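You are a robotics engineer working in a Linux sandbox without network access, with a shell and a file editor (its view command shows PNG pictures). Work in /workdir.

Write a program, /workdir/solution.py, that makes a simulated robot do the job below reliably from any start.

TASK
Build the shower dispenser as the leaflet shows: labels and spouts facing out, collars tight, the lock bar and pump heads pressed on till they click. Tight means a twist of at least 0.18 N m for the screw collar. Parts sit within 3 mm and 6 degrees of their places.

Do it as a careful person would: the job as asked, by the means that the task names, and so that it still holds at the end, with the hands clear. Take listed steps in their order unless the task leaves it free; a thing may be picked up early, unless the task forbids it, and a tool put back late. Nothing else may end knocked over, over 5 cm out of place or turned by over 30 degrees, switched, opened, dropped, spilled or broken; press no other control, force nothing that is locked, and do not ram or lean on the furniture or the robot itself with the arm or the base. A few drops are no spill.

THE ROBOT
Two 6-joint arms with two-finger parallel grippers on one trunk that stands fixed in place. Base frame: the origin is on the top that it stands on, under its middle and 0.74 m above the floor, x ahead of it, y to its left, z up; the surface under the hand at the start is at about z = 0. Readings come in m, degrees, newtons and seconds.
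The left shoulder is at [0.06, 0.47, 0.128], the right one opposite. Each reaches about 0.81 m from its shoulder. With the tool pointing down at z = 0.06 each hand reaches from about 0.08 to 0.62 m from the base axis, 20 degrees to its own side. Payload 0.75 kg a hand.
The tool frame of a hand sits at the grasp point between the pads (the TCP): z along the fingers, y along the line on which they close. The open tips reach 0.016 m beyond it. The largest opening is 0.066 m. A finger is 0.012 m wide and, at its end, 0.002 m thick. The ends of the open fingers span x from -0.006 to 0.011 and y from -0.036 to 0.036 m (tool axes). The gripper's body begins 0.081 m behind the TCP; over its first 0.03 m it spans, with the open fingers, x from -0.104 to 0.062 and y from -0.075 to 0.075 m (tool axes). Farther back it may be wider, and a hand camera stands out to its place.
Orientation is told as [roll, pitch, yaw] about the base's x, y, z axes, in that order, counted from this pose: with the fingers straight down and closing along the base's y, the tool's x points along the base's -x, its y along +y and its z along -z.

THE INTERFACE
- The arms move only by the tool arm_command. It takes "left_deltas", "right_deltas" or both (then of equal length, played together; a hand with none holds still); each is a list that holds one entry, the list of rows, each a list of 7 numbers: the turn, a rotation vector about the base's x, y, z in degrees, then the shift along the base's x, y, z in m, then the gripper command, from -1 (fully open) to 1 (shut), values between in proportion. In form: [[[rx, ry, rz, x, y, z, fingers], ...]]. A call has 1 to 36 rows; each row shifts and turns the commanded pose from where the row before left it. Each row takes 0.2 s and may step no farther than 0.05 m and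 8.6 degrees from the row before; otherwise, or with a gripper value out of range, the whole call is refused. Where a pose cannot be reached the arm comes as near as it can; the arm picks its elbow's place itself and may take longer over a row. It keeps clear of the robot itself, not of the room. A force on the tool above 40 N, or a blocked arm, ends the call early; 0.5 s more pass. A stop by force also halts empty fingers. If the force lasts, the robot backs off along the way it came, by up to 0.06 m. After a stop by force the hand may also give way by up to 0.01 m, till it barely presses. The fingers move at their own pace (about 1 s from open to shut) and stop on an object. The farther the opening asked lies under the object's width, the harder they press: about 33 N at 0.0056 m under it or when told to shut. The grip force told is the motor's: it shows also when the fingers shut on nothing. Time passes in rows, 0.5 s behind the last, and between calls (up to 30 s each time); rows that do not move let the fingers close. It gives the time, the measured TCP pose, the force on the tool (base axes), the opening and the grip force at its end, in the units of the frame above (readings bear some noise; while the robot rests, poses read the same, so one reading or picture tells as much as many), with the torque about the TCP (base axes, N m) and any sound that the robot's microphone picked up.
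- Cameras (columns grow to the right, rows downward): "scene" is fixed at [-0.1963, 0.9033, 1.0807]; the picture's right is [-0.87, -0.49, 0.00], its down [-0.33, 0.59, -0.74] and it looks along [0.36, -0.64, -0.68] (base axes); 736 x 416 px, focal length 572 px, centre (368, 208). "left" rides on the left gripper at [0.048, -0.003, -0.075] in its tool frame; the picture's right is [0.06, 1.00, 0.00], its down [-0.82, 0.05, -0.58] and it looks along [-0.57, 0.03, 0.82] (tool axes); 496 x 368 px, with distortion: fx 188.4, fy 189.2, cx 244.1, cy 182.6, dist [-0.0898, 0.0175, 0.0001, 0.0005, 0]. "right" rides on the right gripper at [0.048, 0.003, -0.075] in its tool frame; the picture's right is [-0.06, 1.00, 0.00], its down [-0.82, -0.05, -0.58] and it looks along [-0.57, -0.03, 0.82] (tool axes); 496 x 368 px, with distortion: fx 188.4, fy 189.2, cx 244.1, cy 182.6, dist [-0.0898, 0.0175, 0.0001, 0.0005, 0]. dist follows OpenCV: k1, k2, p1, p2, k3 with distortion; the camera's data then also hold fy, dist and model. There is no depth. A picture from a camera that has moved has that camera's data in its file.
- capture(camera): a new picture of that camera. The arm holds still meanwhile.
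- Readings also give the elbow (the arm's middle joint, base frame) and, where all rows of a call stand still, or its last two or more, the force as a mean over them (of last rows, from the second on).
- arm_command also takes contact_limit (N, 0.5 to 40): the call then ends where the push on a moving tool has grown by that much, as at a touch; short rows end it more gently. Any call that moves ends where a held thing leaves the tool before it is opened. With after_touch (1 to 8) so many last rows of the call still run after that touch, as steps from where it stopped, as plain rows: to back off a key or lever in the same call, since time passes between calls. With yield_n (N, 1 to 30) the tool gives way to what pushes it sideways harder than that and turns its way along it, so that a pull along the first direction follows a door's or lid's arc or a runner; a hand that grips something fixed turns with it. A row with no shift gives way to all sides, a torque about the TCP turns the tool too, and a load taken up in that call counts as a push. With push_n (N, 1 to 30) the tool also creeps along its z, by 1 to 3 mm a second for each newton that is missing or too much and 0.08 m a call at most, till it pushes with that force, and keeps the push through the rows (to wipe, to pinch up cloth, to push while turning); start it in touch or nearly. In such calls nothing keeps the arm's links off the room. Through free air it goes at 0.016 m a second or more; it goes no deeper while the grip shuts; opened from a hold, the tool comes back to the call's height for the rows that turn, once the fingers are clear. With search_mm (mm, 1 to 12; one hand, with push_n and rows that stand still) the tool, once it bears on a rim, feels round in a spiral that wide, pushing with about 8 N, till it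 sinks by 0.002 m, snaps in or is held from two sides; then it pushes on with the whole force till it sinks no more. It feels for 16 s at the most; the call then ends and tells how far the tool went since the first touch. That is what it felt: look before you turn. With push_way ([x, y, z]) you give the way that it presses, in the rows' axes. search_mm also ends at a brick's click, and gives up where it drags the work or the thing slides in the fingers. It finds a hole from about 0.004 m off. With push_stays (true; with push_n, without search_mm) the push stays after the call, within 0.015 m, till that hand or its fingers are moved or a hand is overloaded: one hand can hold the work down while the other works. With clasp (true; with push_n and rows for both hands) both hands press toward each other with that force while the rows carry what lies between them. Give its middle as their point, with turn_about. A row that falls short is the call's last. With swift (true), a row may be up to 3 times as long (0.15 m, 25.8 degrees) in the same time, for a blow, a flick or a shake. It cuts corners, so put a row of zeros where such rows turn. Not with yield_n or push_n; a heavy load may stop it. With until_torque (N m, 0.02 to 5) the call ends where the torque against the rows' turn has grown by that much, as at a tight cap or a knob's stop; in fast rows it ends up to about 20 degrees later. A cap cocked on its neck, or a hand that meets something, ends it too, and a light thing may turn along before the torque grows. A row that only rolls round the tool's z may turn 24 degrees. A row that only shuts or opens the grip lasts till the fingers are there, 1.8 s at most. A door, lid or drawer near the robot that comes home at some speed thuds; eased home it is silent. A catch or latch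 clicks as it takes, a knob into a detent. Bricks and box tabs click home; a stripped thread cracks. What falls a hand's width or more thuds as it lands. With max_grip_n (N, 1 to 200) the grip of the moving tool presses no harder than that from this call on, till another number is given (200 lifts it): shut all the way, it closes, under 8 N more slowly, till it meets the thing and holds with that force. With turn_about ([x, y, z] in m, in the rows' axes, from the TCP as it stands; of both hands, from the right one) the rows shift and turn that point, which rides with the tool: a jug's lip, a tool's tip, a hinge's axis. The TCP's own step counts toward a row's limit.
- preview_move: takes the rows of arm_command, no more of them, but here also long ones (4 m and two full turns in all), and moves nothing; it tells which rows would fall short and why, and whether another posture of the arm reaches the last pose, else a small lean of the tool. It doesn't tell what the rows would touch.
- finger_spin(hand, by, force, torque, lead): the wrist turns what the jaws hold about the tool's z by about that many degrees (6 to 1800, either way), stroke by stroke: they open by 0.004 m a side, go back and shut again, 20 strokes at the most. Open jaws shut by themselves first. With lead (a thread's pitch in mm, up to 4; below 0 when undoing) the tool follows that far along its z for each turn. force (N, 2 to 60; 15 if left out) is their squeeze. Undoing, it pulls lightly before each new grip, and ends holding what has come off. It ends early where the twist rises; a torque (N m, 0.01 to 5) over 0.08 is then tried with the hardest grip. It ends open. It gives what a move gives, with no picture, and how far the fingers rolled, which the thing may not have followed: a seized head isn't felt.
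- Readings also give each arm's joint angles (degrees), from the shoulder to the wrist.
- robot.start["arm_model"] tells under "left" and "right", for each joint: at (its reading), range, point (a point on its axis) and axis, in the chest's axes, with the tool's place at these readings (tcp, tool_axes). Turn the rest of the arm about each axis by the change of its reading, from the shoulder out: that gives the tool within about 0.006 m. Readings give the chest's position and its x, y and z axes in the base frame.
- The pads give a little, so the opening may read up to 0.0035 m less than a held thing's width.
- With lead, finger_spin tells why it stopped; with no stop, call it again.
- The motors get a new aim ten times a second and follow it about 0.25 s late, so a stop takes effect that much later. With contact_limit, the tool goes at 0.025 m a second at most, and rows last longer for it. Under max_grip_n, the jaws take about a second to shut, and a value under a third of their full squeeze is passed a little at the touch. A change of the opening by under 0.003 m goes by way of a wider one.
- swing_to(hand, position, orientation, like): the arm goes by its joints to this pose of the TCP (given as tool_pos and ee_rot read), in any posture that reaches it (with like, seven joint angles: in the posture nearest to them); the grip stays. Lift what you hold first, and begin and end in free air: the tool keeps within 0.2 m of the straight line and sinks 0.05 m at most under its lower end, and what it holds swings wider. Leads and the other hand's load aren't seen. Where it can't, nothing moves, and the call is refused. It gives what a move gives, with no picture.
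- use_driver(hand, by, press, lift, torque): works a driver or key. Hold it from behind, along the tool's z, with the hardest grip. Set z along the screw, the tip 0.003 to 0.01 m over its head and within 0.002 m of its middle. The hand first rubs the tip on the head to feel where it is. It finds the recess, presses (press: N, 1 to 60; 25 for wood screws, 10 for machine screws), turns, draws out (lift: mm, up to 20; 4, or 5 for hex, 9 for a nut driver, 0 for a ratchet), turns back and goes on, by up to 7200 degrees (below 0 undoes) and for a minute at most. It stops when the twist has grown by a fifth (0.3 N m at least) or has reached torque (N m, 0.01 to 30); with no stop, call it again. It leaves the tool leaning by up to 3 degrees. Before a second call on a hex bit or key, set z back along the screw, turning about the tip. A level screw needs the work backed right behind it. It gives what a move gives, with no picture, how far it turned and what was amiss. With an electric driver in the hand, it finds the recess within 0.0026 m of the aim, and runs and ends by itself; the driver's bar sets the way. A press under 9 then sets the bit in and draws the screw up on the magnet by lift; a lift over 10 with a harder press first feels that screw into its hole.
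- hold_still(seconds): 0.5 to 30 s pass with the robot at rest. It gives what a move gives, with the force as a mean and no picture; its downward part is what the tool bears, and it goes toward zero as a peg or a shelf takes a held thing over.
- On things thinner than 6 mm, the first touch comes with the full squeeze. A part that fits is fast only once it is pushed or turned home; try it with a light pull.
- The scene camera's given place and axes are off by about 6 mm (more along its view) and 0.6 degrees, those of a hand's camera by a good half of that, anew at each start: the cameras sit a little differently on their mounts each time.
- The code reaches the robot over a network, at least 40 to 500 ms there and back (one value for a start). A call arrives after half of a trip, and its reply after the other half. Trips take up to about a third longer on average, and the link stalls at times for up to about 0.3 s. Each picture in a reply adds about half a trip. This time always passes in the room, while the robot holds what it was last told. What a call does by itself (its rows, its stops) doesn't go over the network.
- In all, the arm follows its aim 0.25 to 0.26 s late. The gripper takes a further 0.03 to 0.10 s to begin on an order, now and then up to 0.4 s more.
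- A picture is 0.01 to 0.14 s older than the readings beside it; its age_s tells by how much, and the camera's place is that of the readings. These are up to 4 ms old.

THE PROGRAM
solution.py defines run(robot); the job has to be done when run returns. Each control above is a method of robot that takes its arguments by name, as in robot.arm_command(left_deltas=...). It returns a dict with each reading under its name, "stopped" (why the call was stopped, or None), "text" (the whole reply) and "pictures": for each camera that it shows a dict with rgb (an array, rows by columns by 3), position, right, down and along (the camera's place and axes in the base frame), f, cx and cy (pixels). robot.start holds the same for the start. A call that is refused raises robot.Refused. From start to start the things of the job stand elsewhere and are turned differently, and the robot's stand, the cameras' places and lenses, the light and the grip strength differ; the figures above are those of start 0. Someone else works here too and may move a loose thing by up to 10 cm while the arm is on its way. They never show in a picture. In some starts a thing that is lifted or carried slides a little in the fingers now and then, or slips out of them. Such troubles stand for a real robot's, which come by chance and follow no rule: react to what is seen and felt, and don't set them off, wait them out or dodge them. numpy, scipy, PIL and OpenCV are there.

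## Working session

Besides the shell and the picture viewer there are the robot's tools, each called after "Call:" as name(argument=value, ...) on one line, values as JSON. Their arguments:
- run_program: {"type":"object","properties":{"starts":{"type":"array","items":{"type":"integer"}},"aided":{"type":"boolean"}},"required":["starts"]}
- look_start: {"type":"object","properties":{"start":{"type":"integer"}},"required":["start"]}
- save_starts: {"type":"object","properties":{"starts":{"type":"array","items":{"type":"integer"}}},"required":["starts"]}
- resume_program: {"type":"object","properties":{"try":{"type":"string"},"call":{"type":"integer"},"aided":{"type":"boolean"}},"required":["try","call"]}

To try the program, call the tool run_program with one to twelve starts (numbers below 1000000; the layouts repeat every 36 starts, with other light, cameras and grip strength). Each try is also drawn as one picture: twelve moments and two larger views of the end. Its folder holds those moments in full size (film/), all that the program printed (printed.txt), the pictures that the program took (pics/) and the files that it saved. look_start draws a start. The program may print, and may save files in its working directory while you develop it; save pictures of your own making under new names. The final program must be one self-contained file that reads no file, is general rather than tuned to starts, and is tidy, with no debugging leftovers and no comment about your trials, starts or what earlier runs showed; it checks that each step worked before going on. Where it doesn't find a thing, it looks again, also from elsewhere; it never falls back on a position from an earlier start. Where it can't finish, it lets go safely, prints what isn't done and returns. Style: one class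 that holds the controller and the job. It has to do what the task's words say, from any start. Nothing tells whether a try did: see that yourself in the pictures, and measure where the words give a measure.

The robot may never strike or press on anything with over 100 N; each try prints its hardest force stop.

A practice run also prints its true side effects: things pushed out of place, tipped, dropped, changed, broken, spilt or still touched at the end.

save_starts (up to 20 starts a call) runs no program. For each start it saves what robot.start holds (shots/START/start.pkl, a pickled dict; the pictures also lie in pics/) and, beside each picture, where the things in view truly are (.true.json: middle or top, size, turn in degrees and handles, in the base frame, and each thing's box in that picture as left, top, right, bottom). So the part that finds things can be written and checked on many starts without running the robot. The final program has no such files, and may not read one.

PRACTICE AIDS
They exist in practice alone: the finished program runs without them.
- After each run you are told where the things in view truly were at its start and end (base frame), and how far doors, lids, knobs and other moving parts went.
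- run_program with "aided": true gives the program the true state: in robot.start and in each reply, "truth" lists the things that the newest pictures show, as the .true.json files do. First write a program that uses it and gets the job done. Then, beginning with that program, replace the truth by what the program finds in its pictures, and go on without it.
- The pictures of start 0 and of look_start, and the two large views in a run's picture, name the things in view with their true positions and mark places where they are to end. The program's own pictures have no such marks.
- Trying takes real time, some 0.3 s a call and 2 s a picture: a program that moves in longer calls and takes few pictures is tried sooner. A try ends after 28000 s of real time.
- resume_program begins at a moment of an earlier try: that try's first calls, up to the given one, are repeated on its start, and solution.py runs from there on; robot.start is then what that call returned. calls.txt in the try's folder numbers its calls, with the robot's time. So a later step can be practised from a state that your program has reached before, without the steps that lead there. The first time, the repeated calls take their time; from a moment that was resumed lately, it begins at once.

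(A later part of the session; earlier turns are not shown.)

Call:
run_program(starts=[124,125,126,127,128,129,130,131])

```text
start 124: the program ran to its end; ended at 1194 s after 769 calls; force stops 0; side effects: none; picture: runs/043_start124/film.png
truly, at the start (base frame, m): orange dispenser bottle middle [0.179, -0.008, 0.071], turned -79.0 degrees; dip tube pump middle [0.395, -0.23, 0.094], turned -90.0 degrees; white dispenser bottle middle [0.439, 0.193, 0.071], turned 52.0 degrees; dip tube pump middle [0.395, -0.29, 0.094], turned -90.0 degrees; green dispenser bottle middle [0.354, 0.233, 0.071], turned 12.0 degrees; dip tube pump middle [0.395, -0.35, 0.094], turned -90.0 degrees; screw collar middle [0.548, -0.323, 0.009], turned 147.0 degrees; pump head middle [0.359, 0.051, 0.011], turned -140.0 degrees; screw collar middle [0.466, -0.165, 0.009], turned -176.0 degrees; pump head middle [0.266, -0.284, 0.011], turned -119.0 degrees; screw collar middle [0.401, -0.067, 0.009], turned 171.0 degrees; pump head middle [0.061, -0.101, 0.011], turned -45.0 degrees; lock bar middle [0.236, 0.264, 0.015], turned 98.0 degrees
truly, at the end (base frame, m): orange dispenser bottle middle [0.3, 0.068, 0.079], turned -93.0 degrees; dip tube pump middle [0.3, 0.068, 0.106], turned -96.0 degrees; white dispenser bottle middle [0.299, -0.001, 0.079], turned -92.0 degrees; dip tube pump middle [0.299, 0.0, 0.106], turned -62.0 degrees; green dispenser bottle middle [0.3, -0.068, 0.079], turned -93.0 degrees; dip tube pump middle [0.3, -0.068, 0.106], turned -49.0 degrees; screw collar middle [0.3, -0.068, 0.146], turned 171.0 degrees; pump head middle [0.288, 0.068, 0.186], turned -90.0 degrees; screw collar middle [0.299, -0.001, 0.146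], turned -76.0 degrees; pump head middle [0.287, -0.068, 0.186], turned -90.0 degrees; screw collar middle [0.3, 0.068, 0.146], turned 107.0 degrees; pump head middle [0.287, 0.0, 0.186], turned -91.0 degrees; lock bar middle [0.3, 0.0, 0.137], turned -90.0 degrees
The dispenser is built.

start 125: the program ran to its end; ended at 1524 s after 881 calls; force stops 0; side effects: none; picture: runs/043_start125/film.png
truly, at the start (base frame, m): orange dispenser bottle middle [0.03, 0.218, 0.071], turned 1.0 degrees; dip tube pump middle [0.395, -0.13, 0.094], turned -90.0 degrees; white dispenser bottle middle [0.366, 0.297, 0.071], turned 67.0 degrees; dip tube pump middle [0.395, -0.19, 0.094], turned -90.0 degrees; green dispenser bottle middle [0.33, 0.46, 0.071], turned 84.0 degrees; dip tube pump middle [0.395, -0.25, 0.094], turned -90.0 degrees; screw collar middle [0.208, 0.146, 0.009], turned 89.0 degrees; pump head middle [0.389, 0.038, 0.011], turned 37.0 degrees; screw collar middle [0.071, 0.112, 0.009], turned -41.0 degrees; pump head middle [0.214, 0.05, 0.011], turned 113.0 degrees; screw collar middle [0.139, 0.043, 0.009], turned 26.0 degrees; pump head middle [0.174, -0.179, 0.011], turned -22.0 degrees; lock bar middle [0.481, 0.193, 0.003], turned 82.0 degrees; leaflet middle [0.662, 0.201, 0.133], turned -90.0 degrees
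truly, at the end (base frame, m): orange dispenser bottle middle [0.3, 0.168, 0.079], turned -93.0 degrees; dip tube pump middle [0.3, 0.168, 0.106], turned -74.0 degrees; white dispenser bottle middle [0.3, 0.1, 0.079], turned -92.0 degrees; dip tube pump middle [0.299, 0.1, 0.106], turned -31.0 degrees; green dispenser bottle middle [0.3, 0.032, 0.079], turned -92.0 degrees; dip tube pump middle [0.3, 0.032, 0.106], turned -61.0 degrees; screw collar middle [0.3, 0.168, 0.146], turned 166.0 degrees; pump head middle [0.287, 0.167, 0.186], turned -88.0 degrees; screw collar middle [0.3, 0.1, 0.146], turned -49.0 degrees; pump head middle [0.287, 0.1, 0.186], turned -92.0 degrees; screw collar middle [0.3, 0.032, 0.146], turned 34.0 degrees; pump head middle [0.288, 0.033, 0.186], turned -91.0 degrees; lock bar middle [0.3, 0.1, 0.137], turned 90.0 degrees
Setback: the head is not where it was
The dispenser is built.

start 126: the program ran to its end; ended at 1360 s after 777 calls; force stops 0; side effects: none; picture: runs/043_start126/film.png
truly, at the start (base frame, m): orange dispenser bottle middle [0.143, 0.08, 0.071], turned 67.0 degrees; dip tube pump middle [0.395, -0.23, 0.094], turned -90.0 degrees; white dispenser bottle middle [0.326, 0.202, 0.071], turned -30.0 degrees; dip tube pump middle [0.395, -0.29, 0.094], turned -90.0 degrees; green dispenser bottle middle [0.473, 0.024, 0.071], turned -123.0 degrees; dip tube pump middle [0.395, -0.35, 0.094], turned -90.0 degrees; screw collar middle [0.328, -0.256, 0.009], turned 81.0 degrees; pump head middle [0.22, -0.481, 0.011], turned -27.0 degrees; screw collar middle [0.282, -0.401, 0.009], turned 122.0 degrees; pump head middle [0.477, -0.173, 0.011], turned -75.0 degrees; screw collar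 middle [0.373, -0.095, 0.009], turned -62.0 degrees; pump head middle [0.166, -0.195, 0.011], turned -108.0 degrees; lock bar middle [0.141, 0.233, 0.005], turned 30.0 degrees; leaflet middle [0.639, -0.002, 0.133], turned -91.0 degrees
truly, at the end (base frame, m): orange dispenser bottle middle [0.3, 0.068, 0.079], turned -92.0 degrees; dip tube pump middle [0.3, 0.068, 0.106], turned -77.0 degrees; white dispenser bottle middle [0.3, 0.0, 0.079], turned -92.0 degrees; dip tube pump middle [0.301, 0.0, 0.106], turned -64.0 degrees; green dispenser bottle middle [0.3, -0.068, 0.079], turned -92.0 degrees; dip tube pump middle [0.301, -0.068, 0.106], turned -48.0 degrees; screw collar middle [0.3, 0.0, 0.146], turned 94.0 degrees; pump head middle [0.288, -0.068, 0.186], turned -90.0 degrees; screw collar middle [0.3, -0.068, 0.146], turned 120.0 degrees; pump head middle [0.288, 0.068, 0.186], turned -90.0 degrees; screw collar middle [0.3, 0.068, 0.146], turned 149.0 degrees; pump head middle [0.288, 0.0, 0.186], turned -89.0 degrees; lock bar middle [0.3, 0.0, 0.137], turned -90.0 degrees
Setback: the collar is not where it was
The dispenser is built.

start 127: the program ran to its end; ended at 1300 s after 763 calls; force stops 0; side effects: none; picture: runs/043_start127/film.png
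truly, at the start (base frame, m): orange dispenser bottle middle [0.132, 0.021, 0.071], turned -2.0 degrees; dip tube pump middle [0.345, -0.28, 0.094], turned -90.0 degrees; white dispenser bottle middle [0.321, 0.189, 0.071], turned 65.0 degrees; dip tube pump middle [0.345, -0.34, 0.094], turned -90.0 degrees; green dispenser bottle middle [0.361, 0.105, 0.071], turned -26.0 degrees; dip tube pump middle [0.345, -0.4, 0.094], turned -90.0 degrees; screw collar middle [0.431, -0.308, 0.009], turned 150.0 degrees; pump head middle [0.345, 0.027, 0.011], turned 176.0 degrees; screw collar middle [0.078, -0.327, 0.009], turned 17.0 degrees; pump head middle [0.065, -0.107, 0.011], turned 167.0 degrees; screw collar middle [0.209, -0.491, 0.009], turned -94.0 degrees; pump head middle [0.148, -0.182, 0.011], turned -27.0 degrees; lock bar middle [0.078, 0.254, 0.005], turned 156.0 degrees
truly, at the end (base frame, m): orange dispenser bottle middle [0.25, 0.018, 0.079], turned -93.0 degrees; dip tube pump middle [0.25, 0.017, 0.106], turned -51.0 degrees; white dispenser bottle middle [0.25, -0.05, 0.079], turned -93.0 degrees; dip tube pump middle [0.25, -0.05, 0.106], turned -67.0 degrees; green dispenser bottle middle [0.25, -0.118, 0.079], turned -93.0 degrees; dip tube pump middle [0.251, -0.118, 0.106], turned -49.0 degrees; screw collar middle [0.25, 0.018, 0.146], turned 83.0 degrees; pump head middle [0.237, 0.017, 0.186], turned -89.0 degrees; screw collar middle [0.25, -0.05, 0.146], turned -75.0 degrees; pump head middle [0.238, -0.05, 0.186], turned -90.0 degrees; screw collar middle [0.25, -0.118, 0.146], turned -38.0 degrees; pump head middle [0.238, -0.117, 0.186], turned -92.0 degrees; lock bar middle [0.25, -0.05, 0.137], turned -90.0 degrees
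The dispenser is built.

start 128: the program ran to its end; ended at 1678 s after 1004 calls; force stops 0; side effects: none; picture: runs/043_start128/film.png
truly, at the start (base frame, m): orange dispenser bottle middle [0.353, 0.286, 0.071], turned 76.0 degrees; dip tube pump middle [0.395, -0.23, 0.094], turned -90.0 degrees; white dispenser bottle middle [0.442, 0.245, 0.071], turned -168.0 degrees; dip tube pump middle [0.395, -0.29, 0.094], turned -90.0 degrees; green dispenser bottle middle [0.389, 0.368, 0.071], turned -55.0 degrees; dip tube pump middle [0.395, -0.35, 0.094], turned -90.0 degrees; screw collar middle [0.404, 0.081, 0.009], turned 8.0 degrees; pump head middle [0.412, -0.022, 0.011], turned 129.0 degrees; screw collar middle [0.168, -0.344, 0.009], turned 162.0 degrees; pump head middle [0.087, -0.043, 0.011], turned 41.0 degrees; screw collar middle [0.491, -0.207, 0.009], turned -118.0 degrees; pump head middle [0.568, -0.37, 0.011], turned 40.0 degrees; lock bar middle [0.234, 0.422, 0.017], turned -91.0 degrees; leaflet middle [0.656, -0.036, 0.133], turned -87.0 degrees
truly, at the end (base frame, m): orange dispenser bottle middle [0.3, 0.068, 0.079], turned -94.0 degrees; dip tube pump middle [0.3, 0.068, 0.106], turned -56.0 degrees; white dispenser bottle middle [0.301, 0.0, 0.079], turned -91.0 degrees; dip tube pump middle [0.3, 0.0, 0.106], turned -61.0 degrees; green dispenser bottle middle [0.3, -0.068, 0.079], turned -92.0 degrees; dip tube pump middle [0.301, -0.067, 0.106], turned -48.0 degrees; screw collar middle [0.3, 0.068, 0.146], turned -21.0 degrees; pump head middle [0.287, 0.068, 0.186], turned -90.0 degrees; screw collar middle [0.3, -0.068, 0.146], turned -176.0 degrees; pump head middle [0.287, 0.001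, 0.186], turned -92.0 degrees; screw collar middle [0.301, 0.0, 0.146], turned 97.0 degrees; pump head middle [0.288, -0.068, 0.186], turned -87.0 degrees; lock bar middle [0.3, 0.0, 0.137], turned 90.0 degrees
The dispenser is built.

start 129: the program ran to its end; ended at 1367 s after 837 calls; force stops 0; side effects: none; picture: runs/043_start129/film.png
truly, at the start (base frame, m): orange dispenser bottle middle [0.083, 0.074, 0.071], turned 41.0 degrees; dip tube pump middle [0.345, -0.18, 0.094], turned -90.0 degrees; white dispenser bottle middle [0.118, 0.265, 0.071], turned -81.0 degrees; dip tube pump middle [0.345, -0.24, 0.094], turned -90.0 degrees; green dispenser bottle middle [0.277, 0.366, 0.071], turned 95.0 degrees; dip tube pump middle [0.345, -0.3, 0.094], turned -90.0 degrees; screw collar middle [0.4, 0.062, 0.009], turned 4.0 degrees; pump head middle [0.104, -0.16, 0.011], turned 60.0 degrees; screw collar middle [0.412, -0.255, 0.009], turned 87.0 degrees; pump head middle [0.168, 0.0, 0.011], turned 168.0 degrees; screw collar middle [0.253, -0.373, 0.009], turned -81.0 degrees; pump head middle [0.019, -0.296, 0.011], turned 8.0 degrees; lock bar middle [0.377, 0.272, 0.003], turned 97.0 degrees; leaflet middle [0.587, 0.046, 0.133], turned -88.0 degrees
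truly, at the end (base frame, m): orange dispenser bottle middle [0.25, 0.118, 0.079], turned -93.0 degrees; dip tube pump middle [0.251, 0.118, 0.106], turned -49.0 degrees; white dispenser bottle middle [0.25, 0.05, 0.079], turned -92.0 degrees; dip tube pump middle [0.25, 0.05, 0.106], turned -60.0 degrees; green dispenser bottle middle [0.25, -0.018, 0.079], turned -92.0 degrees; dip tube pump middle [0.249, -0.018, 0.106], turned -64.0 degrees; screw collar middle [0.25, 0.118, 0.146], turned -22.0 degrees; pump head middle [0.237, 0.05, 0.186], turned -88.0 degrees; screw collar middle [0.25, 0.05, 0.146], turned -103.0 degrees; pump head middle [0.238, 0.118, 0.186], turned -91.0 degrees; screw collar middle [0.25, -0.018, 0.146], turned -9.0 degrees; pump head middle [0.237, -0.018, 0.186], turned -88.0 degrees; lock bar middle [0.25, 0.05, 0.137], turned 90.0 degrees
The dispenser is built.

start 130: the program ran to its end; ended at 1528 s after 962 calls; force stops 0; side effects: none; picture: runs/043_start130/film.png
truly, at the start (base frame, m): orange dispenser bottle middle [0.302, 0.63, 0.071], turned -105.0 degrees; dip tube pump middle [0.395, -0.13, 0.094], turned -90.0 degrees; white dispenser bottle middle [0.452, 0.372, 0.071], turned 104.0 degrees; dip tube pump middle [0.395, -0.19, 0.094], turned -90.0 degrees; green dispenser bottle middle [0.443, 0.145, 0.071], turned -46.0 degrees; dip tube pump middle [0.395, -0.25, 0.094], turned -90.0 degrees; screw collar middle [0.17, -0.284, 0.009], turned -171.0 degrees; pump head middle [0.189, 0.195, 0.011], turned -2.0 degrees; screw collar middle [0.235, -0.058, 0.009], turned 143.0 degrees; pump head middle [0.056, -0.245, 0.011], turned 109.0 degrees; screw collar middle [0.364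, -0.372, 0.009], turned 132.0 degrees; pump head middle [0.043, -0.114, 0.011], turned 45.0 degrees; lock bar middle [0.174, 0.299, 0.013], turned -175.0 degrees; leaflet middle [0.638, 0.165, 0.133], turned -91.0 degrees
truly, at the end (base frame, m): orange dispenser bottle middle [0.3, 0.168, 0.079], turned -92.0 degrees; dip tube pump middle [0.299, 0.169, 0.106], turned -62.0 degrees; white dispenser bottle middle [0.3, 0.099, 0.079], turned -91.0 degrees; dip tube pump middle [0.3, 0.099, 0.106], turned -76.0 degrees; green dispenser bottle middle [0.3, 0.031, 0.079], turned -91.0 degrees; dip tube pump middle [0.3, 0.031, 0.106], turned -67.0 degrees; screw collar middle [0.3, 0.099, 0.146], turned -143.0 degrees; pump head middle [0.287, 0.169, 0.187], turned -91.0 degrees; screw collar middle [0.3, 0.168, 0.146], turned -166.0 degrees; pump head middle [0.287, 0.031, 0.186], turned -89.0 degrees; screw collar middle [0.3, 0.031, 0.146], turned 40.0 degrees; pump head middle [0.287, 0.099, 0.186], turned -87.0 degrees; lock bar middle [0.3, 0.1, 0.137], turned 90.0 degrees
Setback: the collar sits badly in the fingers
Setback: the collar is not where it was put
The dispenser is built.

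start 131: the program ran to its end; ended at 1537 s after 838 calls; force stops 0; side effects: none; picture: runs/043_start131/film.png
truly, at the start (base frame, m): orange dispenser bottle middle [0.272, 0.094, 0.071], turned -106.0 degrees; dip tube pump middle [0.345, -0.38, 0.094], turned -90.0 degrees; white dispenser bottle middle [0.114, 0.123, 0.071], turned -132.0 degrees; dip tube pump middle [0.345, -0.44, 0.094], turned -90.0 degrees; green dispenser bottle middle [0.338, -0.114, 0.071], turned -37.0 degrees; dip tube pump middle [0.345, -0.5, 0.094], turned -90.0 degrees; screw collar middle [0.168, -0.39, 0.009], turned -169.0 degrees; pump head middle [0.287, -0.429, 0.011], turned 139.0 degrees; screw collar middle [0.468, -0.515, 0.009], turned 72.0 degrees; screw collar middle [0.411, -0.316, 0.009], turned -6.0 degrees; pump head middle [0.33, -0.239, 0.011], turned -175.0 degrees; lock bar middle [0.16, 0.244, 0.012], turned 7.0 degrees; leaflet middle [0.576, -0.135, 0.133], turned -85.0 degrees
truly, at the end (base frame, m): orange dispenser bottle middle [0.25, -0.082, 0.079], turned -87.0 degrees; dip tube pump middle [0.251, -0.082, 0.106], turned -34.0 degrees; white dispenser bottle middle [0.25, -0.15, 0.079], turned -92.0 degrees; green dispenser bottle middle [0.25, -0.218, 0.079], turned -93.0 degrees; dip tube pump middle [0.25, -0.218, 0.106], turned -35.0 degrees; screw collar middle [0.25, -0.15, 0.146], turned 165.0 degrees; pump head middle [0.239, -0.15, 0.187], turned -90.0 degrees; screw collar middle [0.25, -0.218, 0.146], turned 115.0 degrees; pump head middle [0.238, -0.218, 0.187], turned -92.0 degrees; screw collar middle [0.25, -0.082, 0.146], turned 47.0 degrees; pump head middle [0.238, -0.082, 0.186], turned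 -90.0 degrees; lock bar middle [0.25, -0.15, 0.137], turned 90.0 degrees
The dispenser is built.
```

```bash
cd /workdir && cmp solution.py dev/solution_043.py && echo same; wc -l solution.py
```

```text
same
1956 solution.py
```

Call:
run_program(starts=[132,133,134,135,136,137,138,139])

```text
start 132: the program ran to its end; ended at 1482 s after 926 calls; force stops 0; side effects: none; picture: runs/044_start132/film.png
truly, at the start (base frame, m): orange dispenser bottle middle [0.327, 0.405, 0.071], turned -180.0 degrees; dip tube pump middle [0.395, -0.13, 0.094], turned -90.0 degrees; white dispenser bottle middle [0.205, 0.398, 0.071], turned -98.0 degrees; dip tube pump middle [0.395, -0.19, 0.094], turned -90.0 degrees; green dispenser bottle middle [0.381, 0.241, 0.071], turned 19.0 degrees; dip tube pump middle [0.395, -0.25, 0.094], turned -90.0 degrees; screw collar middle [0.256, -0.31, 0.009], turned -54.0 degrees; pump head middle [0.418, 0.071, 0.011], turned 175.0 degrees; screw collar middle [0.503, -0.047, 0.009], turned 4.0 degrees; pump head middle [0.529, -0.163, 0.011], turned 64.0 degrees; screw collar middle [0.325, -0.14, 0.009], turned 105.0 degrees; lock bar middle [0.174, 0.035, 0.003], turned -99.0 degrees; leaflet middle [0.587, 0.208, 0.133], turned -94.0 degrees
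truly, at the end (base frame, m): orange dispenser bottle middle [0.3, 0.168, 0.079], turned -93.0 degrees; dip tube pump middle [0.3, 0.168, 0.106], turned -63.0 degrees; white dispenser bottle middle [0.3, 0.1, 0.079], turned -93.0 degrees; dip tube pump middle [0.299, 0.1, 0.106], turned -67.0 degrees; green dispenser bottle middle [0.3, 0.032, 0.079], turned -93.0 degrees; dip tube pump middle [0.3, 0.032, 0.106], turned -65.0 degrees; screw collar middle [0.3, 0.032, 0.146], turned 109.0 degrees; pump head middle [0.287, 0.168, 0.186], turned -90.0 degrees; screw collar middle [0.3, 0.168, 0.146], turned 117.0 degrees; pump head middle [0.287, 0.032, 0.186], turned -91.0 degrees; screw collar middle [0.3, 0.1, 0.146], turned -41.0 degrees; pump head middle [0.287, 0.099, 0.186], turned -87.0 degrees; lock bar middle [0.3, 0.1, 0.137], turned -90.0 degrees; leaflet middle [0.587, 0.208, 0.133], turned -94.0 degrees
The dispenser is built.

start 133: the program ran to its end; ended at 1275 s after 776 calls; force stops 0; side effects: none; picture: runs/044_start133/film.png
truly, at the start (base frame, m): orange dispenser bottle middle [0.01, 0.295, 0.071], turned -84.0 degrees; dip tube pump middle [0.345, -0.18, 0.094], turned -90.0 degrees; white dispenser bottle middle [0.378, 0.263, 0.071], turned 138.0 degrees; dip tube pump middle [0.345, -0.24, 0.094], turned -90.0 degrees; green dispenser bottle middle [0.29, 0.299, 0.071], turned 0.0 degrees; dip tube pump middle [0.345, -0.3, 0.094], turned -90.0 degrees; screw collar middle [0.074, 0.059, 0.009], turned -174.0 degrees; pump head middle [0.167, 0.109, 0.011], turned 65.0 degrees; screw collar middle [0.396, -0.15, 0.009], turned -103.0 degrees; pump head middle [0.174, -0.187, 0.011], turned 21.0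 degrees; screw collar middle [0.413, -0.361, 0.009], turned -40.0 degrees; pump head middle [0.165, -0.064, 0.011], turned 89.0 degrees; lock bar middle [0.382, 0.441, 0.003], turned -170.0 degrees
truly, at the end (base frame, m): orange dispenser bottle middle [0.25, 0.118, 0.079], turned -93.0 degrees; dip tube pump middle [0.25, 0.119, 0.106], turned -49.0 degrees; white dispenser bottle middle [0.25, 0.05, 0.079], turned -93.0 degrees; dip tube pump middle [0.25, 0.051, 0.106], turned -68.0 degrees; green dispenser bottle middle [0.251, -0.017, 0.079], turned -91.0 degrees; dip tube pump middle [0.251, -0.017, 0.106], turned -64.0 degrees; screw collar middle [0.25, 0.118, 0.146], turned 127.0 degrees; pump head middle [0.237, 0.119, 0.186], turned -91.0 degrees; screw collar middle [0.25, 0.05, 0.146], turned 125.0 degrees; pump head middle [0.238, -0.017, 0.186], turned -89.0 degrees; screw collar middle [0.251, -0.017, 0.146], turned 4.0 degrees; pump head middle [0.238, 0.051, 0.186], turned -92.0 degrees; lock bar middle [0.25, 0.05, 0.137], turned 90.0 degrees
The dispenser is built.

start 134: the program ran to its end; ended at 1824 s after 1050 calls; force stops 0; side effects: none; picture: runs/044_start134/film.png
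truly, at the start (base frame, m): orange dispenser bottle middle [0.413, 0.377, 0.071], turned 171.0 degrees; dip tube pump middle [0.395, -0.13, 0.094], turned -90.0 degrees; white dispenser bottle middle [0.329, 0.431, 0.071], turned -102.0 degrees; dip tube pump middle [0.395, -0.19, 0.094], turned -90.0 degrees; green dispenser bottle middle [0.499, 0.539, 0.071], turned 3.0 degrees; dip tube pump middle [0.395, -0.25, 0.094], turned -90.0 degrees; screw collar middle [0.491, -0.079, 0.009], turned -117.0 degrees; pump head middle [0.448, 0.044, 0.011], turned -98.0 degrees; screw collar middle [0.168, -0.015, 0.009], turned -34.0 degrees; pump head middle [0.429, 0.164, 0.011], turned -84.0 degrees; screw collar middle [0.246, -0.267, 0.009], turned 48.0 degrees; pump head middle [0.316, -0.146, 0.011], turned 60.0 degrees; lock bar middle [0.089, 0.214, 0.003], turned 92.0 degrees; leaflet middle [0.638, 0.023, 0.133], turned -92.0 degrees
truly, at the end (base frame, m): orange dispenser bottle middle [0.299, 0.168, 0.079], turned -90.0 degrees; dip tube pump middle [0.299, 0.169, 0.106], turned -61.0 degrees; white dispenser bottle middle [0.3, 0.1, 0.079], turned -90.0 degrees; dip tube pump middle [0.299, 0.1, 0.106], turned -30.0 degrees; green dispenser bottle middle [0.3, 0.032, 0.079], turned -92.0 degrees; dip tube pump middle [0.3, 0.032, 0.106], turned -71.0 degrees; screw collar middle [0.3, 0.1, 0.146], turned -76.0 degrees; pump head middle [0.287, 0.1, 0.186], turned -91.0 degrees; screw collar middle [0.299, 0.168, 0.146], turned -13.0 degrees; pump head middle [0.286, 0.169, 0.186], turned -91.0 degrees; screw collar middle [0.3, 0.032, 0.146], turned -104.0 degrees; pump head middle [0.287, 0.032, 0.186], turned -90.0 degrees; lock bar middle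 [0.3, 0.1, 0.137], turned 90.0 degrees
The dispenser is built.

start 135: the program ran to its end; ended at 1337 s after 751 calls; force stops 0; side effects: none; picture: runs/044_start135/film.png
truly, at the start (base frame, m): orange dispenser bottle middle [0.398, 0.345, 0.071], turned -31.0 degrees; dip tube pump middle [0.395, -0.33, 0.094], turned -90.0 degrees; white dispenser bottle middle [0.275, 0.386, 0.071], turned -27.0 degrees; dip tube pump middle [0.395, -0.39, 0.094], turned -90.0 degrees; green dispenser bottle middle [0.399, -0.013, 0.071], turned 60.0 degrees; dip tube pump middle [0.395, -0.45, 0.094], turned -90.0 degrees; screw collar middle [0.442, -0.136, 0.009], turned -5.0 degrees; pump head middle [0.215, -0.531, 0.011], turned -96.0 degrees; screw collar middle [0.195, -0.142, 0.009], turned 12.0 degrees; pump head middle [0.24, -0.34, 0.011], turned -149.0 degrees; screw collar middle [0.303, -0.405, 0.009], turned 49.0 degrees; pump head middle [0.39, -0.091, 0.011], turned -5.0 degrees; lock bar middle [0.175, 0.186, 0.011], turned -28.0 degrees; leaflet middle [0.61, -0.109, 0.133], turned -96.0 degrees
truly, at the end (base frame, m): orange dispenser bottle middle [0.3, -0.032, 0.079], turned -92.0 degrees; dip tube pump middle [0.3, -0.033, 0.106], turned -48.0 degrees; white dispenser bottle middle [0.3, -0.1, 0.079], turned -93.0 degrees; dip tube pump middle [0.3, -0.1, 0.106], turned -53.0 degrees; green dispenser bottle middle [0.3, -0.168, 0.079], turned -93.0 degrees; dip tube pump middle [0.3, -0.168, 0.106], turned -42.0 degrees; screw collar middle [0.3, -0.032, 0.146], turned 1.0 degrees; pump head middle [0.287, -0.168, 0.186], turned -92.0 degrees; screw collar middle [0.3, -0.1, 0.146], turned -75.0 degrees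; pump head middle [0.287, -0.1, 0.187], turned -92.0 degrees; screw collar middle [0.3, -0.168, 0.146], turned -60.0 degrees; pump head middle [0.288, -0.033, 0.186], turned -89.0 degrees; lock bar middle [0.3, -0.1, 0.137], turned 90.0 degrees
The dispenser is built.

start 136: the program ran to its end; ended at 1548 s after 862 calls; force stops 0; side effects: none; picture: runs/044_start136/film.png
truly, at the start (base frame, m): orange dispenser bottle middle [0.064, 0.204, 0.071], turned 56.0 degrees; dip tube pump middle [0.395, -0.23, 0.094], turned -90.0 degrees; white dispenser bottle middle [0.114, 0.078, 0.071], turned 120.0 degrees; dip tube pump middle [0.395, -0.29, 0.094], turned -90.0 degrees; green dispenser bottle middle [0.427, 0.054, 0.071], turned 140.0 degrees; dip tube pump middle [0.395, -0.35, 0.094], turned -90.0 degrees; screw collar middle [0.243, -0.2, 0.009], turned 38.0 degrees; pump head middle [0.334, -0.338, 0.011], turned 140.0 degrees; screw collar middle [0.427, -0.112, 0.009], turned 115.0 degrees; screw collar middle [0.463, -0.047, 0.009], turned 131.0 degrees; pump head middle [0.218, -0.087, 0.011], turned 176.0 degrees; lock bar middle [0.399, 0.199, 0.01], turned -4.0 degrees; leaflet middle [0.649, 0.0, 0.133], turned -90.0 degrees
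truly, at the end (base frame, m): orange dispenser bottle middle [0.3, 0.068, 0.079], turned -91.0 degrees; white dispenser bottle middle [0.3, 0.001, 0.079], turned -90.0 degrees; dip tube pump middle [0.3, 0.002, 0.106], turned -61.0 degrees; green dispenser bottle middle [0.299, -0.067, 0.079], turned -90.0 degrees; dip tube pump middle [0.299, -0.067, 0.106], turned -60.0 degrees; screw collar middle [0.299, -0.067, 0.146], turned -32.0 degrees; pump head middle [0.287, -0.067, 0.186], turned -90.0 degrees; screw collar middle [0.3, 0.001, 0.146], turned 120.0 degrees; pump head middle [0.287, 0.001, 0.186], turned -89.0 degrees; screw collar middle [0.3, 0.068, 0.146], turned 137.0 degrees; pump head middle [0.286, 0.068, 0.186], turned -88.0 degrees; lock bar middle [0.3, 0.0, 0.138], turned -90.0 degrees
The dispenser is built.

start 137: the program ran to its end; ended at 1297 s after 799 calls; force stops 0; side effects: none; picture: runs/044_start137/film.png
truly, at the start (base frame, m): orange dispenser bottle middle [0.112, 0.155, 0.071], turned 27.0 degrees; dip tube pump middle [0.395, -0.13, 0.094], turned -90.0 degrees; white dispenser bottle middle [0.426, 0.42, 0.071], turned -91.0 degrees; dip tube pump middle [0.395, -0.19, 0.094], turned -90.0 degrees; green dispenser bottle middle [0.47, 0.092, 0.071], turned -175.0 degrees; dip tube pump middle [0.395, -0.25, 0.094], turned -90.0 degrees; screw collar middle [0.122, 0.038, 0.009], turned 136.0 degrees; pump head middle [0.518, -0.175, 0.011], turned -27.0 degrees; screw collar middle [0.474, -0.269, 0.009], turned 116.0 degrees; pump head middle [0.504, -0.011, 0.011], turned -132.0 degrees; screw collar middle [0.117, -0.078, 0.009], turned -66.0 degrees; pump head middle [0.337, -0.143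, 0.011], turned -1.0 degrees; lock bar middle [0.359, 0.305, 0.011], turned 163.0 degrees; leaflet middle [0.653, 0.112, 0.133], turned -87.0 degrees
truly, at the end (base frame, m): orange dispenser bottle middle [0.3, 0.168, 0.079], turned -93.0 degrees; dip tube pump middle [0.3, 0.168, 0.106], turned -58.0 degrees; white dispenser bottle middle [0.3, 0.1, 0.079], turned -93.0 degrees; green dispenser bottle middle [0.3, 0.032, 0.079], turned -93.0 degrees; dip tube pump middle [0.3, 0.032, 0.106], turned -64.0 degrees; screw collar middle [0.3, 0.168, 0.146], turned 165.0 degrees; pump head middle [0.287, 0.032, 0.186], turned -89.0 degrees; screw collar middle [0.3, 0.032, 0.146], turned -82.0 degrees; pump head middle [0.288, 0.168, 0.187], turned -90.0 degrees; screw collar middle [0.3, 0.1, 0.146], turned -64.0 degrees; pump head middle [0.287, 0.1, 0.186], turned -91.0 degrees; lock bar middle [0.3, 0.1, 0.137], turned 90.0 degrees
The dispenser is built.

start 138: the program ran to its end; ended at 1594 s after 946 calls; force stops 0; side effects: none; picture: runs/044_start138/film.png
truly, at the start (base frame, m): orange dispenser bottle middle [0.377, 0.511, 0.071], turned -16.0 degrees; dip tube pump middle [0.395, -0.13, 0.094], turned -90.0 degrees; white dispenser bottle middle [0.45, 0.238, 0.071], turned -27.0 degrees; dip tube pump middle [0.395, -0.19, 0.094], turned -90.0 degrees; green dispenser bottle middle [0.347, 0.403, 0.071], turned 160.0 degrees; dip tube pump middle [0.395, -0.25, 0.094], turned -90.0 degrees; screw collar middle [0.404, 0.021, 0.009], turned -160.0 degrees; pump head middle [0.133, -0.257, 0.011], turned -55.0 degrees; screw collar middle [0.333, -0.213, 0.009], turned -23.0 degrees; pump head middle [0.196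, -0.09, 0.011], turned 80.0 degrees; screw collar middle [0.383, -0.338, 0.009], turned 134.0 degrees; pump head middle [0.149, -0.022, 0.011], turned -165.0 degrees; lock bar middle [0.122, 0.197, 0.003], turned 111.0 degrees; leaflet middle [0.616, 0.044, 0.133], turned -94.0 degrees
truly, at the end (base frame, m): orange dispenser bottle middle [0.3, 0.168, 0.079], turned -93.0 degrees; dip tube pump middle [0.3, 0.167, 0.106], turned -59.0 degrees; white dispenser bottle middle [0.3, 0.1, 0.079], turned -93.0 degrees; dip tube pump middle [0.299, 0.101, 0.106], turned -63.0 degrees; green dispenser bottle middle [0.3, 0.032, 0.079], turned -93.0 degrees; dip tube pump middle [0.3, 0.032, 0.106], turned -61.0 degrees; screw collar middle [0.3, 0.168, 0.146], turned 156.0 degrees; pump head middle [0.288, 0.032, 0.186], turned -92.0 degrees; screw collar middle [0.3, 0.1, 0.146], turned -23.0 degrees; pump head middle [0.287, 0.1, 0.186], turned -89.0 degrees; screw collar middle [0.3, 0.032, 0.146], turned 46.0 degrees; pump head middle [0.287, 0.167, 0.186], turned -87.0 degrees; lock bar middle [0.3, 0.1, 0.137], turned 90.0 degrees
The dispenser is built.

start 139: the program ran to its end; ended at 2079 s after 558 calls; force stops 0; side effects: none; picture: runs/044_start139/film.png
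truly, at the start (base frame, m): orange dispenser bottle middle [0.382, 0.255, 0.071], turned -138.0 degrees; dip tube pump middle [0.345, -0.23, 0.094], turned -90.0 degrees; white dispenser bottle middle [0.361, 0.023, 0.071], turned 140.0 degrees; dip tube pump middle [0.345, -0.29, 0.094], turned -90.0 degrees; green dispenser bottle middle [0.083, 0.301, 0.071], turned -111.0 degrees; dip tube pump middle [0.345, -0.35, 0.094], turned -90.0 degrees; screw collar middle [0.441, -0.095, 0.009], turned 42.0 degrees; pump head middle [0.403, -0.208, 0.011], turned 108.0 degrees; screw collar middle [0.149, 0.096, 0.009], turned -1.0 degrees; pump head middle [0.56, -0.276, 0.011], turned 121.0 degrees; screw collar middle [0.111, -0.2, 0.009], turned -61.0 degrees; pump head middle [0.258, -0.32, 0.011], turned -155.0 degrees; lock bar middle [0.153, 0.188, 0.011], turned -172.0 degrees; leaflet middle [0.584, 0.022, 0.133], turned -89.0 degrees
truly, at the end (base frame, m): orange dispenser bottle middle [0.25, 0.067, 0.079], turned -90.0 degrees; dip tube pump middle [0.345, -0.23, 0.094], turned -90.0 degrees; white dispenser bottle middle [0.326, 0.023, 0.059], turned -119.0 degrees; dip tube pump middle [0.345, -0.29, 0.094], turned -90.0 degrees; green dispenser bottle middle [0.083, 0.301, 0.071], turned -111.0 degrees; dip tube pump middle [0.345, -0.35, 0.094], turned -90.0 degrees; screw collar middle [0.441, -0.095, 0.009], turned 42.0 degrees; pump head middle [0.403, -0.208, 0.011], turned 108.0 degrees; screw collar middle [0.149, 0.096, 0.009], turned -1.0 degrees; pump head middle [0.56, -0.276, 0.011], turned 121.0 degrees; screw collar middle [0.111, -0.2, 0.009], turned -61.0 degrees; pump head middle [0.258, -0.32, 0.011], turned -155.0 degrees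; lock bar middle [0.153, 0.188, 0.011], turned -172.0 degrees
Setback: the white slipped out of the fingers
Setback: the white was not found
Setback: the white was not found
Setback: the white was not found
Setback: the white was not found
Setback: the white was not found
Setback: the white was not found
Setback: the white was not found
Setback: the white was not found
Setback: the white was not found
Not done: the white bottle, the green bottle, the orange bottle's pump, the white bottle's pump, the green bottle's pump, the orange bottle's collar, the white bottle's collar, the green bottle's collar, the lock bar, the orange bottle's pump head, the white bottle's pump head, the green bottle's pump head
```

View /workdir/runs/044_start139/film.png

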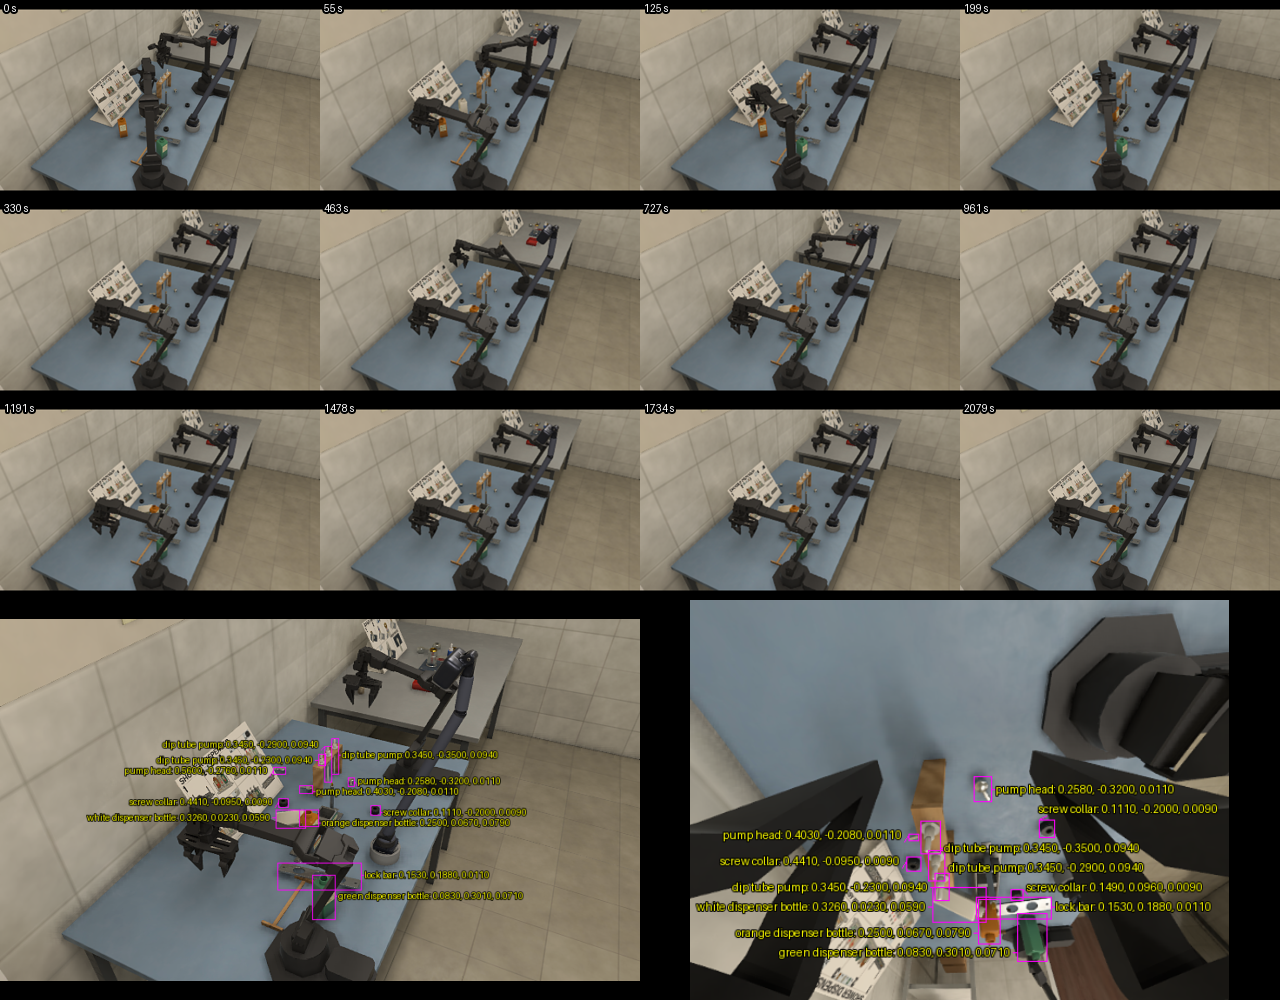

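```bash
cd /workdir; ls runs/044_start139; ls runs/044_start139/film; sed -n 1,140p runs/044_start139/calls.txt | cut -c1-200; wc -l src/*
```

```text
calls.txt
film
film.png
pics
printed.txt
solution.py
00_0s.png
01_55s.png
02_125s.png
03_199s.png
04_330s.png
05_463s.png
06_727s.png
07_961s.png
08_1191s.png
09_1478s.png
10_1734s.png
11_2079s.png
1 2.8 s swing_to
2 5.4 s swing_to
3 6.6 s arm_command
4 6.6 s capture
5 8.6 s arm_command
6 8.7 s capture
7 10.7 s arm_command
8 10.8 s capture
9 12.8 s arm_command
10 12.8 s capture
11 14.6 s arm_command
12 14.7 s capture
13 17.9 s arm_command
14 18.0 s capture
15 19.8 s arm_command
16 19.8 s capture
17 22.2 s arm_command
18 22.3 s capture
19 27.5 s arm_command
20 27.6 s capture
21 29.8 s arm_command
22 29.9 s capture
23 31.9 s arm_command
24 31.9 s capture
25 33.7 s arm_command
26 33.8 s capture
27 36.2 s arm_command
28 36.2 s capture
29 41.2 s arm_command
30 41.3 s capture
31 48.9 s arm_command
32 50.5 s arm_command
33 50.5 s capture
34 52.6 s arm_command
35 52.6 s capture
36 54.6 s arm_command
37 54.7 s capture
38 56.7 s arm_command
39 56.8 s capture
40 58.6 s arm_command
41 58.6 s capture
42 61.8 s arm_command
43 61.9 s capture
44 63.7 s arm_command
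45 63.7 s capture
46 66.2 s arm_command
47 66.2 s capture
48 71.4 s arm_command
49 71.5 s capture
50 73.7 s arm_command
51 73.8 s capture
52 75.5 s arm_command
53 75.6 s capture
54 77.4 s arm_command
55 77.5 s capture
56 80.1 s arm_command
57 80.1 s capture
58 85.2 s arm_command
59 85.2 s capture
60 92.6 s arm_command
61 125.2 s arm_command
62 126.4 s arm_command
63 126.4 s capture
64 128.3 s arm_command
65 128.3 s capture
66 129.7 s arm_command
67 130.9 s arm_command
68 132.1 s arm_command
69 133.2 s arm_command
70 134.8 s arm_command
71 134.9 s capture
72 137.5 s arm_command
73 140.4 s arm_command
74 142.6 s arm_command
75 142.7 s capture
76 143.9 s arm_command
77 144.0 s capture
78 145.2 s arm_command
79 146.4 s arm_command
80 147.6 s arm_command
81 148.7 s arm_command
82 149.9 s arm_command
83 151.1 s arm_command
84 152.2 s arm_command
85 153.4 s arm_command
86 154.5 s arm_command
87 154.6 s capture
88 156.2 s arm_command
89 157.4 s arm_command
90 158.6 s arm_command
91 159.7 s arm_command
92 160.7 s arm_command
93 161.4 s swing_to
94 163.4 s arm_command
95 163.5 s capture
96 167.5 s arm_command
97 171.5 s arm_command
98 171.6 s capture
99 175.9 s arm_command
100 179.7 s arm_command
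101 181.0 s arm_command
102 181.1 s capture
103 183.2 s arm_command
104 183.2 s capture
105 184.7 s arm_command
106 185.8 s arm_command
107 187.0 s arm_command
108 188.2 s arm_command
109 189.3 s arm_command
110 190.9 s arm_command
111 190.9 s capture
112 194.7 s arm_command
113 196.3 s hold_still
114 197.4 s arm_command
115 198.2 s swing_to
116 199.4 s arm_command
117 203.7 s arm_command
118 207.5 s arm_command
119 207.6 s capture
120 212.5 s arm_command
121 212.6 s capture
122 216.0 s arm_command
123 216.1 s capture
124 222.1 s arm_command
125 222.1 s capture
126 230.5 s arm_command
127 230.6 s capture
128 236.1 s arm_command
129 237.9 s arm_command
130 237.9 s capture
131 245.8 s arm_command
132 245.9 s capture
133 252.1 s arm_command
134 254.7 s arm_command
135 255.4 s swing_to
136 255.5 s capture
137 261.6 s arm_command
138 263.2 s arm_command
139 263.3 s capture
140 268.9 s arm_command
   177 src/a_geo.py
   267 src/b_shape.py
   210 src/c_vis.py
   124 src/d_cal.py
   155 src/e_find.py
   218 src/f_plan.py
   223 src/m_ctl.py
   185 src/n_see.py
   397 src/o_move.py
  1956 total
```

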